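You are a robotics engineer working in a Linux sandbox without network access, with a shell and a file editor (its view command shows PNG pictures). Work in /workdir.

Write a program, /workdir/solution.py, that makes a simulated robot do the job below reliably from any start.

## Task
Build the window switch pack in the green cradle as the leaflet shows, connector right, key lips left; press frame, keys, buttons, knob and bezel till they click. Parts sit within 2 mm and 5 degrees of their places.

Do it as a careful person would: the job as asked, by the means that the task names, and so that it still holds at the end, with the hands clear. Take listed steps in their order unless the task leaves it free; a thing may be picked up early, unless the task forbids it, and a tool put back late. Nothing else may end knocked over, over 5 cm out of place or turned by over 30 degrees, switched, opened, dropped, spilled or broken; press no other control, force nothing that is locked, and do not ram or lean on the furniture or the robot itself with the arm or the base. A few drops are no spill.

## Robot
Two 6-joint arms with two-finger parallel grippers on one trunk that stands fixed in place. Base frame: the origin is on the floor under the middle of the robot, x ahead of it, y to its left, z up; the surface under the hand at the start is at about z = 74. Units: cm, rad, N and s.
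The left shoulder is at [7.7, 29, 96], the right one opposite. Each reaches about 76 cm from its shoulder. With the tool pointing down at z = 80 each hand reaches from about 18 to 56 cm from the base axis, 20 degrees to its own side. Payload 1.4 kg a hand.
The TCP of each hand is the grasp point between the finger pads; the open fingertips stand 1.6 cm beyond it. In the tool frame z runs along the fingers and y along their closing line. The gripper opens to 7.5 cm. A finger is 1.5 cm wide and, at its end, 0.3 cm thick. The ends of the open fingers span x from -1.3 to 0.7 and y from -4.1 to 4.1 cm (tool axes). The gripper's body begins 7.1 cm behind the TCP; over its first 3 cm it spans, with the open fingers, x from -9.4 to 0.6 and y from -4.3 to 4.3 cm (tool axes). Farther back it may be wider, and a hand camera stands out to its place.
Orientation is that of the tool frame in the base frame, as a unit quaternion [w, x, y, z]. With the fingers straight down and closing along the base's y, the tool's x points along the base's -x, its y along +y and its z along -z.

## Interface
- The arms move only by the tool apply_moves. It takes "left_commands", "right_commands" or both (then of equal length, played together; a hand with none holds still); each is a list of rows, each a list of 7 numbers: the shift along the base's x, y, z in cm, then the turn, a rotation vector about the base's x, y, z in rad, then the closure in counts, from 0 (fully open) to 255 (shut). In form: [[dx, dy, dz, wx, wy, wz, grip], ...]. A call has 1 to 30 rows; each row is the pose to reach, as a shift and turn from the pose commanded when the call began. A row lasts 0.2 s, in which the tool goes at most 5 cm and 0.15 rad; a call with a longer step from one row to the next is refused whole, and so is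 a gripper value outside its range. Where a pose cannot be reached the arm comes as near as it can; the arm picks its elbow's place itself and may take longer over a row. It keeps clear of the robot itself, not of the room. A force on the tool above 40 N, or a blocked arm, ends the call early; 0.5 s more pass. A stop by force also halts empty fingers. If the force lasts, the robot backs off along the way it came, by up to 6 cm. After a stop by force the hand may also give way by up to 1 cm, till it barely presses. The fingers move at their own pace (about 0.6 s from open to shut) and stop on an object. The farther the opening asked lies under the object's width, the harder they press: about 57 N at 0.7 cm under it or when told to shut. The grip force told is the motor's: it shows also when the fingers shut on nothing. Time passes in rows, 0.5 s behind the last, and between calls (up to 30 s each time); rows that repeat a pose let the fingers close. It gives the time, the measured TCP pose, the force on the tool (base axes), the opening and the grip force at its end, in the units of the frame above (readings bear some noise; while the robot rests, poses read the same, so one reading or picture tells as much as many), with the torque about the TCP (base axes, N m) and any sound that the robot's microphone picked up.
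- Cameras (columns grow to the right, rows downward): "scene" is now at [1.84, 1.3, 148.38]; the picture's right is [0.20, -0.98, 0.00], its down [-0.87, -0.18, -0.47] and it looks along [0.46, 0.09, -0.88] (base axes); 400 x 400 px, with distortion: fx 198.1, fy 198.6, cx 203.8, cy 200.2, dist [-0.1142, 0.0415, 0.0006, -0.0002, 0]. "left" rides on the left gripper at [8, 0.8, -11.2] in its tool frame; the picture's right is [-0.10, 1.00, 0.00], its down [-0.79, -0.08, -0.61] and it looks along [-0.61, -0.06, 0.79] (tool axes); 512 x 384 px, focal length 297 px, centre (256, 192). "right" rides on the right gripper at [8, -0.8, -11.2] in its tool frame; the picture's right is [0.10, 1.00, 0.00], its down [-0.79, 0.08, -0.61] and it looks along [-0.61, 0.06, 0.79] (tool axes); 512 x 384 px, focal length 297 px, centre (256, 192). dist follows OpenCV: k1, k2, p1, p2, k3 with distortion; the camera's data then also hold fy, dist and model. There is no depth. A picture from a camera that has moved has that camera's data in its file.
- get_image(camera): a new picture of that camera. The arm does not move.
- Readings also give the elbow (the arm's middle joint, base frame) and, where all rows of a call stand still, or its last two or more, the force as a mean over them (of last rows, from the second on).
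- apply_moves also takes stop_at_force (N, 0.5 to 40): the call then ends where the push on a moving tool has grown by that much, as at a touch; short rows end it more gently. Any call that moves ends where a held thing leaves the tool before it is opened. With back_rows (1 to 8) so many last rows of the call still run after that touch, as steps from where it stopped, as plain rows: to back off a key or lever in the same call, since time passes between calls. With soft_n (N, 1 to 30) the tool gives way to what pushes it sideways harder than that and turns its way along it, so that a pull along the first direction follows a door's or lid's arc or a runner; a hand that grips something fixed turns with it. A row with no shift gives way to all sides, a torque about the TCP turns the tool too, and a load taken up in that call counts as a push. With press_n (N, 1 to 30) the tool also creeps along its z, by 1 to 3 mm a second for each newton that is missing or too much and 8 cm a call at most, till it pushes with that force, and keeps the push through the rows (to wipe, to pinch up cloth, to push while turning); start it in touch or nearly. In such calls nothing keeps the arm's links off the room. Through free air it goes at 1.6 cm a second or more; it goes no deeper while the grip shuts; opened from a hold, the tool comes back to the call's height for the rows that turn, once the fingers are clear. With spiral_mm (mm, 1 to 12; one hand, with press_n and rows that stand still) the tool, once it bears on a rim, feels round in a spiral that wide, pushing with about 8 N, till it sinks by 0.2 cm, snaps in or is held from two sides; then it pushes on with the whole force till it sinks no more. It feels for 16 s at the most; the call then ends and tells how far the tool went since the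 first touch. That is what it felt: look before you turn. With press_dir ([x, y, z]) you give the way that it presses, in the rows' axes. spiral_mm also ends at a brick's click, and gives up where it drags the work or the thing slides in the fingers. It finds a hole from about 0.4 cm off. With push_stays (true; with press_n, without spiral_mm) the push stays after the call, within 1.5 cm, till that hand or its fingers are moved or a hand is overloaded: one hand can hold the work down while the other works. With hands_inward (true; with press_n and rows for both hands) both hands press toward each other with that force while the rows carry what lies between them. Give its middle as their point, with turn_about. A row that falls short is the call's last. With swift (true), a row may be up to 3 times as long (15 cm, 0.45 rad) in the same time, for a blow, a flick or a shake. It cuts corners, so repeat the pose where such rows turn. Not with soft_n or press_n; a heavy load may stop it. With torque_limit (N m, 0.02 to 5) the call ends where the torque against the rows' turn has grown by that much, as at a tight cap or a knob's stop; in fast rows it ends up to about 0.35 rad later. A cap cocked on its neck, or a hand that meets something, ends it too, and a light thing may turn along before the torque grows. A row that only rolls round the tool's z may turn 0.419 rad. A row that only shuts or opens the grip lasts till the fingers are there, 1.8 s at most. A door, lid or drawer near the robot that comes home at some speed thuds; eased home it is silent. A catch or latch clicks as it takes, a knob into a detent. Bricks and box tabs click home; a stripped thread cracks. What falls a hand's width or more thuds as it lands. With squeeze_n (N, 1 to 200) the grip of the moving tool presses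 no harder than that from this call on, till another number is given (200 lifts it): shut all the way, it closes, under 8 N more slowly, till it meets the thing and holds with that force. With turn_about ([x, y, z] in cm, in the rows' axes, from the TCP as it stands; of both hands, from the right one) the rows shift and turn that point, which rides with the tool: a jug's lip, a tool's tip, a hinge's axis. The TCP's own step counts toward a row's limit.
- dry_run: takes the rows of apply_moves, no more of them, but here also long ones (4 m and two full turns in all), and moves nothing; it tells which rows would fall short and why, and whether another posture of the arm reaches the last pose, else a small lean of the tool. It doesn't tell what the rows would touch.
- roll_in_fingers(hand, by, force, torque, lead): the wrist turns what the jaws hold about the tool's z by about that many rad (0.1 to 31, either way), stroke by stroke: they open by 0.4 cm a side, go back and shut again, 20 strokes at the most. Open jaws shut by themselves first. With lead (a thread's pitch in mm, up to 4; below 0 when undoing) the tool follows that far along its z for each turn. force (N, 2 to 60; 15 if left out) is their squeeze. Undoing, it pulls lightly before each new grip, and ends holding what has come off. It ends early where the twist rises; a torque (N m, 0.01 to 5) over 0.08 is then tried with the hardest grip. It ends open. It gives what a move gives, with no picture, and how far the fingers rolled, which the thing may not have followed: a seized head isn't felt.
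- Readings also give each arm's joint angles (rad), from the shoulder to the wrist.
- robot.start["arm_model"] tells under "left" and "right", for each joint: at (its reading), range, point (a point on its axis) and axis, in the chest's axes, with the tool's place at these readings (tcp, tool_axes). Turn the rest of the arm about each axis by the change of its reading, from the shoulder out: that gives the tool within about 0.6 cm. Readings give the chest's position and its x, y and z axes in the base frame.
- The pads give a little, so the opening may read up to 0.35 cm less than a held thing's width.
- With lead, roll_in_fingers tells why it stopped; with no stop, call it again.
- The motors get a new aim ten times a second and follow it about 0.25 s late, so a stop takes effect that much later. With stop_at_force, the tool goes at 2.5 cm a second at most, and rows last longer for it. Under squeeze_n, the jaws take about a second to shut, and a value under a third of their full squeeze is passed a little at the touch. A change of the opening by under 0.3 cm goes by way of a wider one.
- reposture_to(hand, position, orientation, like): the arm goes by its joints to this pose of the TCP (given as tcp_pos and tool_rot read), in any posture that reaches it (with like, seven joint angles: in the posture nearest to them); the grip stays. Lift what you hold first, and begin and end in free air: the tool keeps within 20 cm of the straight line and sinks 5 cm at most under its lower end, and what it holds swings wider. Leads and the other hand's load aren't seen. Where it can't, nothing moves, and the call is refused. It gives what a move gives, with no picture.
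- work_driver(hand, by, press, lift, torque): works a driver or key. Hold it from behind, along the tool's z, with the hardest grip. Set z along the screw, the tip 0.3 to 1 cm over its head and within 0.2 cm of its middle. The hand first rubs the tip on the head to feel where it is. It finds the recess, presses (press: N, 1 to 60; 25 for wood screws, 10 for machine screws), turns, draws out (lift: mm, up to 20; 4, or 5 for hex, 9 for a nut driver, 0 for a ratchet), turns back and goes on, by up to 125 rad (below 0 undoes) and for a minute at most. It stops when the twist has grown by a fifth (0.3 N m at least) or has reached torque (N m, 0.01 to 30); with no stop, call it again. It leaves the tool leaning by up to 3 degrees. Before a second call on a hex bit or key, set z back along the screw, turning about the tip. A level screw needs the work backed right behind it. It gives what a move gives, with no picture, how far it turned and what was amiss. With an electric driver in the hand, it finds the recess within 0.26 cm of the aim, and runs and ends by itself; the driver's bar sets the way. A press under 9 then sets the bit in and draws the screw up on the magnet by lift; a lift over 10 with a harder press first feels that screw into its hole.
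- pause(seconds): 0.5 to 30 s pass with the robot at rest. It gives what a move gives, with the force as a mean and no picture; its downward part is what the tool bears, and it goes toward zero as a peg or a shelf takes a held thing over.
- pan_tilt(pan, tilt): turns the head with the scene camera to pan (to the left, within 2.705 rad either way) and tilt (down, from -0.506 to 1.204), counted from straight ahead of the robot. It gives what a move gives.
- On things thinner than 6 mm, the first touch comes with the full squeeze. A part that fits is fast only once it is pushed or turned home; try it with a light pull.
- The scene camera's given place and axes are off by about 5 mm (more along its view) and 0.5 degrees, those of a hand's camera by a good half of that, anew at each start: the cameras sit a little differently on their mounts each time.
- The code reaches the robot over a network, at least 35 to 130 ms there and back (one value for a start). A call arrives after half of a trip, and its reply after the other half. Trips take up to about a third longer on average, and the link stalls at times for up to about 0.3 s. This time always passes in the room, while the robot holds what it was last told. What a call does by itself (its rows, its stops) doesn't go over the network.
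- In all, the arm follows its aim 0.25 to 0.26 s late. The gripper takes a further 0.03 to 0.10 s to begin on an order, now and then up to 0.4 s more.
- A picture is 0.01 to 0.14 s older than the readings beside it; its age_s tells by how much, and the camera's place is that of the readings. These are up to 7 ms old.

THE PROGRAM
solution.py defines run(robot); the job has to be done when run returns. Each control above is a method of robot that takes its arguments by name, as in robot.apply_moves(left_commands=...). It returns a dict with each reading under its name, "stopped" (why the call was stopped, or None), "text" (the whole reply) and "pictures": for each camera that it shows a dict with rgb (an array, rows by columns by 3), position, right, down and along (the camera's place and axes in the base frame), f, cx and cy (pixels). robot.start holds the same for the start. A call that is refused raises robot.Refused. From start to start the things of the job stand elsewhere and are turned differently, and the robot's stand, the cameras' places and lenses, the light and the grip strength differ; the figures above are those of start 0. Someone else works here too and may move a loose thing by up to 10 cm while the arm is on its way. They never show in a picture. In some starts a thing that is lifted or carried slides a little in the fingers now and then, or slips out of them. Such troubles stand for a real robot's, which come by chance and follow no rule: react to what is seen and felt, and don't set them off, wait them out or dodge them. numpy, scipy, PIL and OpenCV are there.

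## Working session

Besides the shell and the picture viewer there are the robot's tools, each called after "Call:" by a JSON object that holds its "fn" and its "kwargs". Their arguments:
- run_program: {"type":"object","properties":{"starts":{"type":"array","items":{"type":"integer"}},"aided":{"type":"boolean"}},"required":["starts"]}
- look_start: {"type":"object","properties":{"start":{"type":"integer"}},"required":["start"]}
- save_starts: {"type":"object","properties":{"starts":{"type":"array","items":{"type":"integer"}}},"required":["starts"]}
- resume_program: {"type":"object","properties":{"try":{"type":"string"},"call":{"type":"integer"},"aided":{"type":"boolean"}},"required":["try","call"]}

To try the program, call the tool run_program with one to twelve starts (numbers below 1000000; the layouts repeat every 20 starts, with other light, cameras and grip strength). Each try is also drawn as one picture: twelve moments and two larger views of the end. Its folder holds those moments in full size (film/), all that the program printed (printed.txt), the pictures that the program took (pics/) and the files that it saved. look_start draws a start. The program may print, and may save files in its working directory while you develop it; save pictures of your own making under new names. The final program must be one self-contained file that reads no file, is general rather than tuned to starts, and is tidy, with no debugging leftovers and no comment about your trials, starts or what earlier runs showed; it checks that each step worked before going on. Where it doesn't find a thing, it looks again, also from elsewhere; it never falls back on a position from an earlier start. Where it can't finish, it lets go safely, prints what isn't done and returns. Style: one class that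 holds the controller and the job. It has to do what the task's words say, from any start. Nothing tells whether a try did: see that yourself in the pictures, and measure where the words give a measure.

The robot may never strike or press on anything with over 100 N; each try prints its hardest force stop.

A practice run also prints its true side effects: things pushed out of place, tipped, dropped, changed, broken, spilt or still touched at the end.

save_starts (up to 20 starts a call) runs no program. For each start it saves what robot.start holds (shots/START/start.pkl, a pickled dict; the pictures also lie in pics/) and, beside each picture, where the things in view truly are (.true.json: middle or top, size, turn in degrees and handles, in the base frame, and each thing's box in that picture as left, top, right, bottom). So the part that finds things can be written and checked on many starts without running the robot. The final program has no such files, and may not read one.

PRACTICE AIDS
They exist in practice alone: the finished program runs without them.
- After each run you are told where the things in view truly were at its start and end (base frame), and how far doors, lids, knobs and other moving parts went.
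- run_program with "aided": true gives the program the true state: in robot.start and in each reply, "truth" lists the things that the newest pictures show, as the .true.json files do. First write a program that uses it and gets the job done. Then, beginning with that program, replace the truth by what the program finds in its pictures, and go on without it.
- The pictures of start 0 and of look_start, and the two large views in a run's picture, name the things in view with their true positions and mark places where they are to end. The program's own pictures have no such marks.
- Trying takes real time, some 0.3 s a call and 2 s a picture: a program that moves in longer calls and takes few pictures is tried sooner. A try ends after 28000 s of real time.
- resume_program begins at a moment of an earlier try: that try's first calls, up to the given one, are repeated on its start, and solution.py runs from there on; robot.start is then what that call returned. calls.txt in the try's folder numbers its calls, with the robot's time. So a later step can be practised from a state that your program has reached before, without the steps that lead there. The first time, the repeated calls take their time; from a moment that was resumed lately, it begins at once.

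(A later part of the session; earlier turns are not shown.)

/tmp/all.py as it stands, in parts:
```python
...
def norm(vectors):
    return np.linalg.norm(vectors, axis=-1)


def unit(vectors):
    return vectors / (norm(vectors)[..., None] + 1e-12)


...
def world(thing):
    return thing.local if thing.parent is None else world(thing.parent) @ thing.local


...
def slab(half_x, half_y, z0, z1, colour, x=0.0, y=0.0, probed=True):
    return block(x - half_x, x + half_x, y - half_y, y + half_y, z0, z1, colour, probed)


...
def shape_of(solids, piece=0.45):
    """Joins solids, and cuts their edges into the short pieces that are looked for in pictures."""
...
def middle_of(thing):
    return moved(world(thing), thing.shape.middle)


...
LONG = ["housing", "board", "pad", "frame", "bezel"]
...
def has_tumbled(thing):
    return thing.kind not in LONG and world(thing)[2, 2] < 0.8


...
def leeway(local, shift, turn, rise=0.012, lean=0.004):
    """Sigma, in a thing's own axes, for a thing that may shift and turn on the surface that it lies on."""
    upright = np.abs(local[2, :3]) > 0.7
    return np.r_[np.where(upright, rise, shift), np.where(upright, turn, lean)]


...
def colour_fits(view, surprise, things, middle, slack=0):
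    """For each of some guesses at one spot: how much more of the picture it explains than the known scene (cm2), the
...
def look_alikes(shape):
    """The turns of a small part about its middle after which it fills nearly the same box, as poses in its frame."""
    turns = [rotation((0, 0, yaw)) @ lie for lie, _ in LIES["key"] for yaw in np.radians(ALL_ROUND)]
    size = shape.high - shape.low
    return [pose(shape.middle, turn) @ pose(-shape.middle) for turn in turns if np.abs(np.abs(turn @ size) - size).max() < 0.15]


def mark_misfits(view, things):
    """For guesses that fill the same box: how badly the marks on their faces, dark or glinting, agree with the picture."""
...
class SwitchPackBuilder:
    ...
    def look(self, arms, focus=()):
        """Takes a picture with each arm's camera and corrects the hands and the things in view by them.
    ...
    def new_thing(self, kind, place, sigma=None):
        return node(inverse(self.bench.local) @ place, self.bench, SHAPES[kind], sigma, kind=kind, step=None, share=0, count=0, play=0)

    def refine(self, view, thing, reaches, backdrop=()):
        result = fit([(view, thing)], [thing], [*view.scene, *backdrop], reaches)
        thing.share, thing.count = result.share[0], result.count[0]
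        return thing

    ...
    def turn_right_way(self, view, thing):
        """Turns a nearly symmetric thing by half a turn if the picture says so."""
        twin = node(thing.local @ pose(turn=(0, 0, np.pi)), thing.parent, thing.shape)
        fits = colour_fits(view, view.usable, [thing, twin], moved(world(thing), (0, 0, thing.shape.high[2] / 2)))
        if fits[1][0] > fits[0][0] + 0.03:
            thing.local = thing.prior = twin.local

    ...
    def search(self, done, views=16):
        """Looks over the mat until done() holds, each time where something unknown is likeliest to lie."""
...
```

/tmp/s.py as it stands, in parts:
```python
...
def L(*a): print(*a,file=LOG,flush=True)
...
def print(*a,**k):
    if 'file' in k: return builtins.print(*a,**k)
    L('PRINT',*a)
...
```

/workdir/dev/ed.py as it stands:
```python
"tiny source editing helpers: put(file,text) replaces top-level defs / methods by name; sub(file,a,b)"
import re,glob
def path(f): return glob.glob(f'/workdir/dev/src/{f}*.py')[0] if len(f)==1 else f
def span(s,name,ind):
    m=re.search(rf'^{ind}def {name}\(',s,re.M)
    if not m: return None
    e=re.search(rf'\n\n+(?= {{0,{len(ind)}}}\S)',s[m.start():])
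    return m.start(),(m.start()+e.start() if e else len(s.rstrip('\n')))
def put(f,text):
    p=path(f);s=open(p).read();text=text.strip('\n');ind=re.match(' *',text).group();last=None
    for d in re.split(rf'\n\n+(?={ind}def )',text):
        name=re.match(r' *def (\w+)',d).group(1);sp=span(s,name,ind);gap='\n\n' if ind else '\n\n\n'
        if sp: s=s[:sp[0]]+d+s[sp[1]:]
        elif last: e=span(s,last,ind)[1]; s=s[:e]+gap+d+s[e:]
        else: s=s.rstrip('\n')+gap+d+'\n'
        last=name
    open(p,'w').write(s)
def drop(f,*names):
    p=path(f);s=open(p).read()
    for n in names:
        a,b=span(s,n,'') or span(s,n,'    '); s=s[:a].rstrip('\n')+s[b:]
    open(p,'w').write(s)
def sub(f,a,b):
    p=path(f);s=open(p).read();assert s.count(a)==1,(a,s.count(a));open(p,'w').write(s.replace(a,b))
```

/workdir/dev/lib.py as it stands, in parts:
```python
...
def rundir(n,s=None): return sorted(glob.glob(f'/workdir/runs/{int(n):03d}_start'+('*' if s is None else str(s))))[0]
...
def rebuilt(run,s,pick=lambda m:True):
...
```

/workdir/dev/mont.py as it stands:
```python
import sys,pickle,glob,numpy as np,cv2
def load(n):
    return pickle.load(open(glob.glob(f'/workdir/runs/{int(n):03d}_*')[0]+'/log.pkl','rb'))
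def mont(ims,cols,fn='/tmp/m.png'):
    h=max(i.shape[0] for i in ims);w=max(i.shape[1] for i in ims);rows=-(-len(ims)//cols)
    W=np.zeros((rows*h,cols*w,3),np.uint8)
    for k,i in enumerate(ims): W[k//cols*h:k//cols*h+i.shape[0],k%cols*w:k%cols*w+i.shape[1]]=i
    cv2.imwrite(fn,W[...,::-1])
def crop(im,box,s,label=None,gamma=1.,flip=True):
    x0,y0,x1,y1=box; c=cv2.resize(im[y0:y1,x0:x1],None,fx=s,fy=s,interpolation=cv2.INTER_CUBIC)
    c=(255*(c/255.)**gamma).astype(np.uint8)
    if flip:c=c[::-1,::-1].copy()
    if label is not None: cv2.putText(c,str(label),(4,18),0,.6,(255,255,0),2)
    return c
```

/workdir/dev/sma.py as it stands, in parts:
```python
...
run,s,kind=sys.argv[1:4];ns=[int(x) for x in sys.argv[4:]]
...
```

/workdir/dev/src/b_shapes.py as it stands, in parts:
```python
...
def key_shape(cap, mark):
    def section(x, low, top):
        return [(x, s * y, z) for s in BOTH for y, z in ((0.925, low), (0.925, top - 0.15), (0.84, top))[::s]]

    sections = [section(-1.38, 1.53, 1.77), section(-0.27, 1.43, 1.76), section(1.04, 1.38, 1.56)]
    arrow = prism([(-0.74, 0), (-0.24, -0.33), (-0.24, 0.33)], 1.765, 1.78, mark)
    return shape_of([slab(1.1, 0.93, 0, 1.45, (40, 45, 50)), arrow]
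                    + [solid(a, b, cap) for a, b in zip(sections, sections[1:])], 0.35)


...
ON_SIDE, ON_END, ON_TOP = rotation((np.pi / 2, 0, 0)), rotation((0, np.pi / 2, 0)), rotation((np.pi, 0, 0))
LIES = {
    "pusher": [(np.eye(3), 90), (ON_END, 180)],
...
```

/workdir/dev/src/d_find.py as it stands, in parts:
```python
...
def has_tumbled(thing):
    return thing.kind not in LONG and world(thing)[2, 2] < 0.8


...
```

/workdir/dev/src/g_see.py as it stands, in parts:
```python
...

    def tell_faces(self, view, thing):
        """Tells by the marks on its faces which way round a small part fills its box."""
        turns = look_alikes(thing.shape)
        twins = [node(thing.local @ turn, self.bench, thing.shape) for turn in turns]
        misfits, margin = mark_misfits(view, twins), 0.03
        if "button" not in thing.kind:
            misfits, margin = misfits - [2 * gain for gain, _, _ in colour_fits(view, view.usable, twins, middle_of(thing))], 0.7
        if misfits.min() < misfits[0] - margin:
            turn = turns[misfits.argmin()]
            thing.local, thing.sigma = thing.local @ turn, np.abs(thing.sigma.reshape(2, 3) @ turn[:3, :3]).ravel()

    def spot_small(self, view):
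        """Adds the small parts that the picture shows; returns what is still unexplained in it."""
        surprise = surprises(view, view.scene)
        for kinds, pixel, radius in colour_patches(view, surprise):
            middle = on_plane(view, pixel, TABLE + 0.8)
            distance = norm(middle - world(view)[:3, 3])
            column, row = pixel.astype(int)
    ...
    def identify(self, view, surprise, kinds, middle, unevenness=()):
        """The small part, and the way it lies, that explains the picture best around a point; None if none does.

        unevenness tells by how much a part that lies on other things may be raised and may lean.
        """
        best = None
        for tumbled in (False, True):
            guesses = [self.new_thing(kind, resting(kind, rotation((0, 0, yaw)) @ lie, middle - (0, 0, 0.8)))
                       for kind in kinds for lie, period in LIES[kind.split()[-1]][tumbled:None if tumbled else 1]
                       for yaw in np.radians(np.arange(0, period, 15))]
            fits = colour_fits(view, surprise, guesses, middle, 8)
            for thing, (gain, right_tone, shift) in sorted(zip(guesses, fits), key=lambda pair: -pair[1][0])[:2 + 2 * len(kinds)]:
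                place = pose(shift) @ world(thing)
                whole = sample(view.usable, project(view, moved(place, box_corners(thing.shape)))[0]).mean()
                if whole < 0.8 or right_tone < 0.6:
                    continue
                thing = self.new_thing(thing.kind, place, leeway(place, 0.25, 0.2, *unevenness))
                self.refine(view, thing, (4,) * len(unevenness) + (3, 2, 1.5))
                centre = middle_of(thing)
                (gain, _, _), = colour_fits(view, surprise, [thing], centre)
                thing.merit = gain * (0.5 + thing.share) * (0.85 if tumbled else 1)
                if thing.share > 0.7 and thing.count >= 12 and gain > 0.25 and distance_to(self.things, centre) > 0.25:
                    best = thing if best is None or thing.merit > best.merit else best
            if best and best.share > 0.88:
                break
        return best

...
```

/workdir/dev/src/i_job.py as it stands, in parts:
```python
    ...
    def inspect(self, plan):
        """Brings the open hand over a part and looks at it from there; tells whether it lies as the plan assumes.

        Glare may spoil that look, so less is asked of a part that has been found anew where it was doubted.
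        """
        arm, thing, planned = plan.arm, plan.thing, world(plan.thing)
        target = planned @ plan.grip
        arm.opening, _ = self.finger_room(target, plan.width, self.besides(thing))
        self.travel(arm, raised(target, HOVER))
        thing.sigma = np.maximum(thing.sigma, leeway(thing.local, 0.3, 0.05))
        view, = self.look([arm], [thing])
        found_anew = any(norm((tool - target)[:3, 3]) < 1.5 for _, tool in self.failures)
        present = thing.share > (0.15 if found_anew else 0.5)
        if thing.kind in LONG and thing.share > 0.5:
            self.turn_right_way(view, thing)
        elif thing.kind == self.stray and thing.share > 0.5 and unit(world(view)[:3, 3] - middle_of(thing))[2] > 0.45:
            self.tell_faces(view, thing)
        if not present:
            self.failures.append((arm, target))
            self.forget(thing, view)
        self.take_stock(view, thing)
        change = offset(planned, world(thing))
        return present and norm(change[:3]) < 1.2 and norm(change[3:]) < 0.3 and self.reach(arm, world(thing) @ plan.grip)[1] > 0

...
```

View /tmp/m.png

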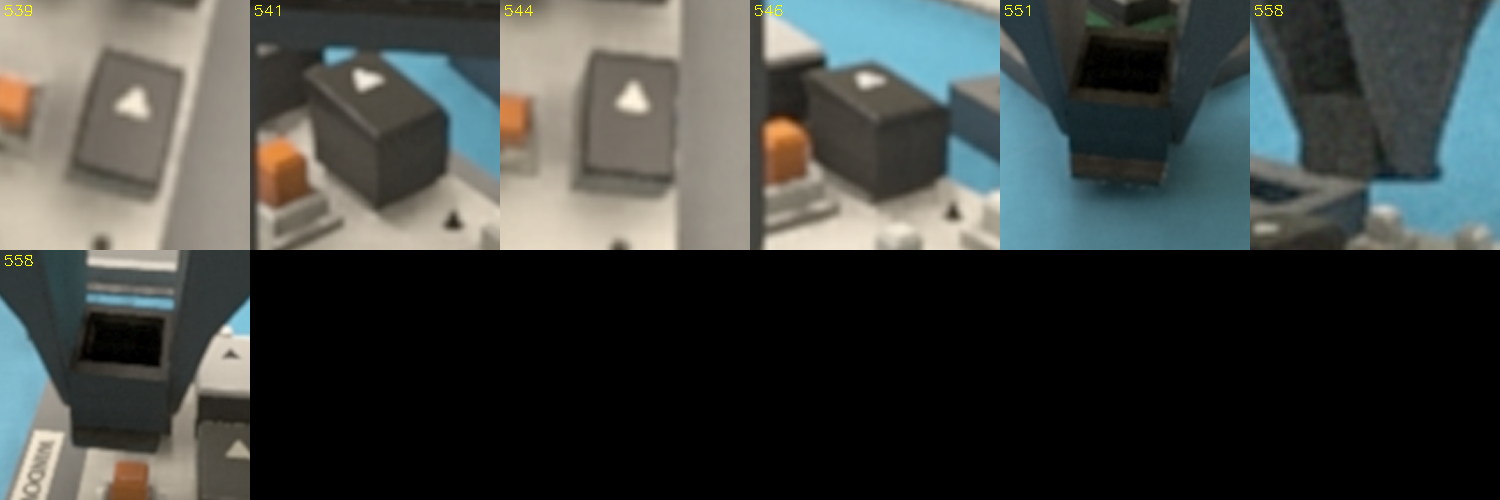

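```bash
cd /workdir/dev && cat > t.py <<'E'
from ed import *
sub('b','''    return shape_of([slab(1.1, 0.93, 0, 1.45, (40, 45, 50)), arrow]''','''    hollow = slab(0.9, 0.75, -0.005, 0, (12, 12, 12))
    return shape_of([slab(1.1, 0.93, 0, 1.45, (40, 45, 50)), arrow, hollow]''')
sub('g','''                thing = self.new_thing(thing.kind, place, leeway(place, 0.25, 0.2, *unevenness))''','''                thing = self.new_thing(thing.kind, place, leeway(place, 0.25, 0.2, *(unevenness or ROCKING * tumbled)))''')
sub('b','''LIES = {''','''ROCKING = (0.08, 0.08)  # by how much a part that lies on a sloping face may be raised and may lean
LIES = {''')
put('g','''
    def tell_faces(self, view, thing):
        """Tells by the marks on its faces, and by its outline, which way round a small part fills its box."""
        places = world(thing) @ look_alikes(thing.shape)
        twins = [self.new_thing(thing.kind, place, leeway(place, 0.3, 0.1, *ROCKING)) for place in places]
        bare_view, misfits, margin = Record(**{**vars(view), "scene": [old for old in view.scene if old is not thing]}), 0, 0.03
        if "button" not in thing.kind:
            shares = np.array([self.refine(bare_view, twin, (8, 3, 2)).share for twin in twins])
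            gains = np.array([gain for gain, _, _ in colour_fits(view, view.usable, twins, middle_of(thing))])
            misfits, margin = -2 * gains - 4 * shares, 0.7
        misfits = misfits + mark_misfits(view, twins)
        self.dbg = (misfits, twins)
        if misfits.min() < misfits[0] - margin:
            twin = twins[misfits.argmin()]
            thing.local, thing.share = twin.local, max(thing.share, twin.share)
            thing.sigma = leeway(thing.local, 0.1, 0.05, *ROCKING)
''')
sub('i','''        thing.sigma = np.maximum(thing.sigma, leeway(thing.local, 0.3, 0.05))
        view, = self.look([arm], [thing])
        found_anew = any(norm((tool - target)[:3, 3]) < 1.5 for _, tool in self.failures)
        present = thing.share > (0.15 if found_anew else 0.5)
        if thing.kind in LONG and thing.share > 0.5:
            self.turn_right_way(view, thing)
        elif thing.kind == self.stray and thing.share > 0.5 and unit(world(view)[:3, 3] - middle_of(thing))[2] > 0.45:
            self.tell_faces(view, thing)
''','''        thing.sigma = np.maximum(thing.sigma, leeway(thing.local, 0.3, 0.05, *ROCKING * has_tumbled(thing)))
        view, = self.look([arm], [thing])
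        from_above = unit(world(view)[:3, 3] - middle_of(thing))[2] > 0.45
        if thing.kind in LONG:
            if thing.share > 0.5:
                self.turn_right_way(view, thing)
        elif thing.kind == self.stray and from_above and thing.share > (0.5 if "button" in thing.kind else 0.2):
            self.tell_faces(view, thing)
        found_anew = any(norm((tool - target)[:3, 3]) < 1.5 for _, tool in self.failures)
        present = thing.share > (0.15 if found_anew else 0.5)
''')
sub('d','''    return thing.kind not in LONG and world(thing)[2, 2] < 0.8''','''    return thing.kind not in LONG and bool(world(thing)[2, 2] < 0.8)''')
E
python3 t.py; python3 chk.py; cat > fac.py <<'E'
"fac.py: replay tell_faces on inspections of keys and knobs"
from lib import *
import re
for a in sys.argv[1:]:
    run,s,*rest=a.split('/');L=open(rundir(run,s)+'/log.txt').read().split('\n');ns={}
    for l0,l1 in zip(L,L[1:]):
        q=re.search(r'look#(\d+).*\*(sil|bla|kno)',l1)
        if q and 'plan' in l0 and int(q[1])>=int((rest or [0])[0]): ns[int(q[1])]=q[2]
    ns=dict(list(ns.items())[:7])
    for b,m,V in rebuilt(run,s,lambda m:m['n'] in ns):
        v=V[0];H=m['arms'][v.name=='right']['hand']
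        t=min((t for t in b.things if t.kind.startswith(ns[m['n']])),key=lambda t:norm(middle_of(t)-H[:3,3]))
        if unit(world(v)[:3,3]-middle_of(t))[2]<.45 or t.share<.2: continue
        x=min(v.truth,key=lambda x:norm(x['centre']-middle_of(t)));tl=lambda t:int(np.degrees(np.arccos(np.clip(t.local[2,2],-1,1))))
        t0,s0,p0=tl(t),t.share,t.local;b.tell_faces(v,t);mi,tw=b.dbg;o=np.argsort(mi)[:2]
        print(a,m['n'],t.kind[:3],'true',x['tilt'],f'was {t0} s{s0:.2f}','CHANGED'*(t.local is not p0),[f'{k}:{tl(tw[k])} s{tw[k].share:.2f} {mi[k]-mi[0]:.1f}' for k in o],'WRONG'*int(abs(tl(t)-x['tilt'])>35))
E
(python3 fac.py 28/61/534 26/10/399 26/12/548 > /tmp/a.txt & python3 fac.py 26/11/779 26/13/631 25/1/275 28/48/394 26/9/790 > /tmp/b.txt; wait; cat /tmp/a.txt /tmp/b.txt | tr -d "[]',"); python3 sma.py 28 61 "black key" 539 544 | grep -v None | cut -c1-100
```

```text
unused: ['os'] ['__init__', 'build']
28/61/534 541 bla true 161 was 179 s0.44  0:163 s0.59 0.0 6:6 s0.53 0.9 
28/61/534 546 bla true 161 was 0 s0.33 CHANGED 7:164 s0.67 -4.8 6:168 s0.50 -2.0 
28/61/534 569 bla true 173 was 0 s0.60 CHANGED 7:164 s0.74 -3.5 1:4 s0.69 -2.3 
28/61/534 639 bla true 173 was 0 s0.66 CHANGED 7:169 s0.77 -1.9 1:4 s0.59 -1.8 
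28/61/534 831 bla true 173 was 0 s0.56 CHANGED 7:173 s0.75 -2.4 1:5 s0.60 -2.2 
28/61/534 833 bla true 173 was 0 s0.64  0:2 s0.64 0.0 1:2 s0.71 0.2 WRONG
28/61/534 993 bla true 173 was 0 s0.64  1:4 s0.77 -0.1 0:4 s0.68 0.0 WRONG
26/10/399 409 bla true 12 was 65 s0.21 CHANGED 2:16 s0.30 -1.2 6:111 s0.30 -1.2 
26/10/399 416 bla true 5 was 119 s0.55  0:117 s0.48 0.0 7:59 s0.48 0.0 WRONG
26/10/399 433 bla true 6 was 119 s0.36 CHANGED 3:38 s0.47 -1.0 0:119 s0.31 0.0 
26/10/399 450 bla true 173 was 89 s0.58 CHANGED 7:90 s0.59 -0.9 1:92 s0.58 -0.1 WRONG
26/10/399 470 bla true 0 was 0 s0.97  0:0 s0.97 0.0 7:177 s0.90 4.2 
26/11/779 790 bla true 0 was 0 s0.98  0:0 s0.98 0.0 1:3 s0.57 4.1 
26/11/779 805 bla true 0 was 0 s0.95  0:0 s0.93 0.0 1:6 s0.52 4.1 
25/1/275 289 sil true 0 was 0 s0.87  0:3 s0.91 0.0 1:7 s0.83 3.1 
28/48/394 424 sil true 0 was 0 s0.75  0:2 s0.75 0.0 7:173 s0.57 3.2 
28/48/394 440 sil true 0 was 0 s0.88  0:1 s0.88 0.0 7:173 s0.49 4.5 
28/48/394 462 sil true 0 was 0 s0.82  0:1 s0.82 0.0 1:8 s0.67 4.1 
28/48/394 495 sil true 90 was 89 s0.82  0:88 s0.84 0.0 1:88 s0.51 3.5 
28/48/394 529 sil true 0 was 0 s0.83  0:2 s0.84 0.0 1:7 s0.65 3.1 
26/9/790 798 kno true 90 was 88 s0.40 CHANGED 3:87 s0.63 -0.9 1:87 s0.63 -0.9 
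26/9/790 810 kno true 90 was 89 s0.51  3:93 s0.70 -0.4 1:93 s0.70 -0.4 
26/9/790 826 kno true 90 was 89 s0.86  5:88 s1.00 -0.3 7:88 s1.00 -0.3 
26/9/790 842 kno true 90 was 89 s0.68  6:89 s0.85 -0.2 4:89 s0.85 -0.2 
26/9/790 857 kno true 90 was 89 s0.71  1:95 s0.77 -0.1 3:95 s0.77 -0.1 
26/9/790 872 kno true 90 was 89 s0.76  3:94 s0.74 -0.2 1:94 s0.74 -0.2 
539 right [ 41.2 -19.5  75.3] 161 True
  ident 3 [ 41.3 -19.7  74.8] () black k@[ 41.2 -19.8  75. ]up[0.  1.  0.1] s0.76x40 16
544 right [ 41.2 -19.5  75.3] 161 True
  ident 3 [ 41.2 -20.   74.8] () black k@[ 41.3 -19.8  74.9]up[-0. -0.  1.] s0.72x47 16
```

```bash
cd /workdir/dev; ls; wc -l src/*; python3 chk.py; grep -n "def " src/i_job.py src/h_plan.py src/g_see.py
```

```text
aims.py
bak
base0.py
base1.py
bundle.py
bz.py
chk.py
e1.py
e10.py
e11.py
e12.py
e13.py
e14.py
e15.py
e2.py
e3.py
e4.py
e5.py
e6.py
e7.py
e8.py
e9.py
ed.py
endchk.py
fac.py
fake.py
fal.py
film.py
fing.py
fo.py
fr.py
fr2.py
held.py
inj.sh
k1.pkl
k1.py
k10.py
k11.py
k12.py
k13.py
k2.py
k3.py
k4.pkl
k4.py
k5.pkl
k5.py
k5a.pkl
k6.py
k7.py
k8.py
k9.py
kin0.py
l.sh
lg.py
lib.py
m1.py
m2.py
m3.py
m4.py
meas.py
models.py
mont.py
obs.pkl
oor.py
pl.py
pt.py
rect0.py
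replay.py
s2.sh
show.py
slips.py
sm.sh
sma.py
src
t.py
t1.py
t2.py
tap.py
tr.py
truths.pkl
truths.py
   151 src/a_geo.py
   211 src/b_shapes.py
   194 src/c_vis.py
   269 src/d_find.py
   185 src/e_kin.py
   288 src/f_move.py
   487 src/g_see.py
   134 src/h_plan.py
   490 src/i_job.py
  2409 total
unused: ['os'] ['__init__', 'build']
src/i_job.py:4:    def set_fingers(self, arm, opening):
src/i_job.py:9:    def aiming(self, arm, target, point, side, turn, lean):
src/i_job.py:18:    def sink(self, arm, point, height, tries=1):
src/i_job.py:30:    def press(self, arm, target, point, force, draw=(0, 0, 0)):
src/i_job.py:49:    def lift_off(self, arm, height):
src/i_job.py:52:    def inspect(self, plan):
src/i_job.py:78:    def pick(self, plan):
src/i_job.py:112:    def grips(self, arm, width):
src/i_job.py:115:    def take_hold(self, arm, plan, while_open):
src/i_job.py:125:    def check_hold(self, arm, arms, focus=(), looseness=1.0):
src/i_job.py:134:    def has_slid(self, arm):
src/i_job.py:141:    def let_go(self, arm):
src/i_job.py:148:    def set_free(self, thing, place):
src/i_job.py:153:    def put_down(self, arm, rest):
src/i_job.py:169:    def set_aside(self, arm):
src/i_job.py:182:    def hand_over(self, giver):
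src/i_job.py:208:    def way_home(self, thing):
src/i_job.py:212:    def is_remote(self, thing):
src/i_job.py:215:    def draw_nearer(self, thing):
src/i_job.py:229:        def room(draw):
src/i_job.py:239:    def fetch(self, step):
src/i_job.py:241:        def candidates():
src/i_job.py:269:    def watch(self, worker, point):
src/i_job.py:293:    def seated_tool(self, arm, step, height=0.0):
src/i_job.py:297:    def align(self, arm, step, scatter):
src/i_job.py:324:    def insert(self, arm, step):
src/i_job.py:344:    def is_fast(self, thing):
src/i_job.py:348:    def has_clicked(self, step):
src/i_job.py:352:    def tap(self, spot, force, draw=(0, 0, 0)):
src/i_job.py:363:        def crowding(_, k):
src/i_job.py:383:    def seat_error(self, thing, step):
src/i_job.py:396:    def secure(self, thing, step):
src/i_job.py:398:        def is_home():
src/i_job.py:416:    def record(self, thing, step):
src/i_job.py:427:    def recover(self):
src/i_job.py:444:    def get_ready(self):
src/i_job.py:453:    def over_cradle(self, thing):
src/i_job.py:456:    def build_in(self, step):
src/i_job.py:478:    def build(self):
src/h_plan.py:4:    def seat(self, step):
src/h_plan.py:9:    def base_of(self, step):
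src/h_plan.py:12:    def besides(self, thing):
src/h_plan.py:15:    def posture_costs(self, arm, tools, care=1):
src/h_plan.py:29:    def finger_room(self, tool, width, obstacles):
src/h_plan.py:37:    def crowding_cost(self, tool, width, obstacles):
src/h_plan.py:43:    def rests_for(self, thing):
src/h_plan.py:70:    def plan(self, thing, step):
src/h_plan.py:78:        def costs(places, care=1, tilt=np.eye(4)):
src/h_plan.py:83:        def crowding(where, k):
src/h_plan.py:86:        def crowding_at_rest(n):
src/h_plan.py:110:    def plan_meeting(self, giver):
src/h_plan.py:112:        def is_free(arm, tools):
src/h_plan.py:119:        def cost(plan):
src/g_see.py:4:    def overview(self):
src/g_see.py:9:    def find_bench(self, choice):
src/g_see.py:41:    def survey(self, view, hidden):
src/g_see.py:50:    def parking_pose(self, arm):
src/g_see.py:56:    def chart(self, view, surprise, reach):
src/g_see.py:68:    def calibration_slopes(self, arm, joints):
src/g_see.py:72:        def rigid(pivot):
src/g_see.py:80:    def calibrate(self):
src/g_see.py:101:    def hand_nodes(self, arm):
src/g_see.py:112:    def picture(self, arm):
src/g_see.py:119:    def attach(self, arm, view):
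src/g_see.py:129:    def relocate(self, thing, views, scene):
src/g_see.py:149:    def fit_mount(self, arm, view):
src/g_see.py:158:    def look(self, arms, focus=()):
src/g_see.py:186:    def register(self, arm, pairs, scene):
src/g_see.py:201:    def landmarks(self, view, focus):
src/g_see.py:210:    def learn(self, arms, free, information):
src/g_see.py:234:    def missing(self):
src/g_see.py:241:    def take_stock(self, view, spared=None):
src/g_see.py:254:    def is_loose(self, thing):
src/g_see.py:257:    def new_thing(self, kind, place, sigma=None):
src/g_see.py:260:    def refine(self, view, thing, reaches, backdrop=()):
src/g_see.py:265:    def spot_large(self, view, kinds):
src/g_see.py:281:    def enter(self, thing, view):
src/g_see.py:285:    def spot_fallen(self, view, kind):
src/g_see.py:287:        def fitted(turn, middle, reaches):
src/g_see.py:295:        def merit(thing):
src/g_see.py:317:    def fit_large(self, view, kind, place):
src/g_see.py:335:    def turn_right_way(self, view, thing):
src/g_see.py:342:    def tell_faces(self, view, thing):
src/g_see.py:358:    def spot_small(self, view):
src/g_see.py:377:    def on_mat(self, points, margin):
src/g_see.py:383:    def identify(self, view, surprise, kinds, middle, unevenness=()):
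src/g_see.py:410:    def view_point(self, point, distance=30, pixel=(256, 85), arms=None, avoid=None):
src/g_see.py:435:    def calibrate_arms(self):
src/g_see.py:452:    def search(self, done, views=16):
src/g_see.py:472:    def nearness(self, point, radius):
src/g_see.py:476:    def cells(self):
src/g_see.py:481:    def forget(self, thing, *views):
```

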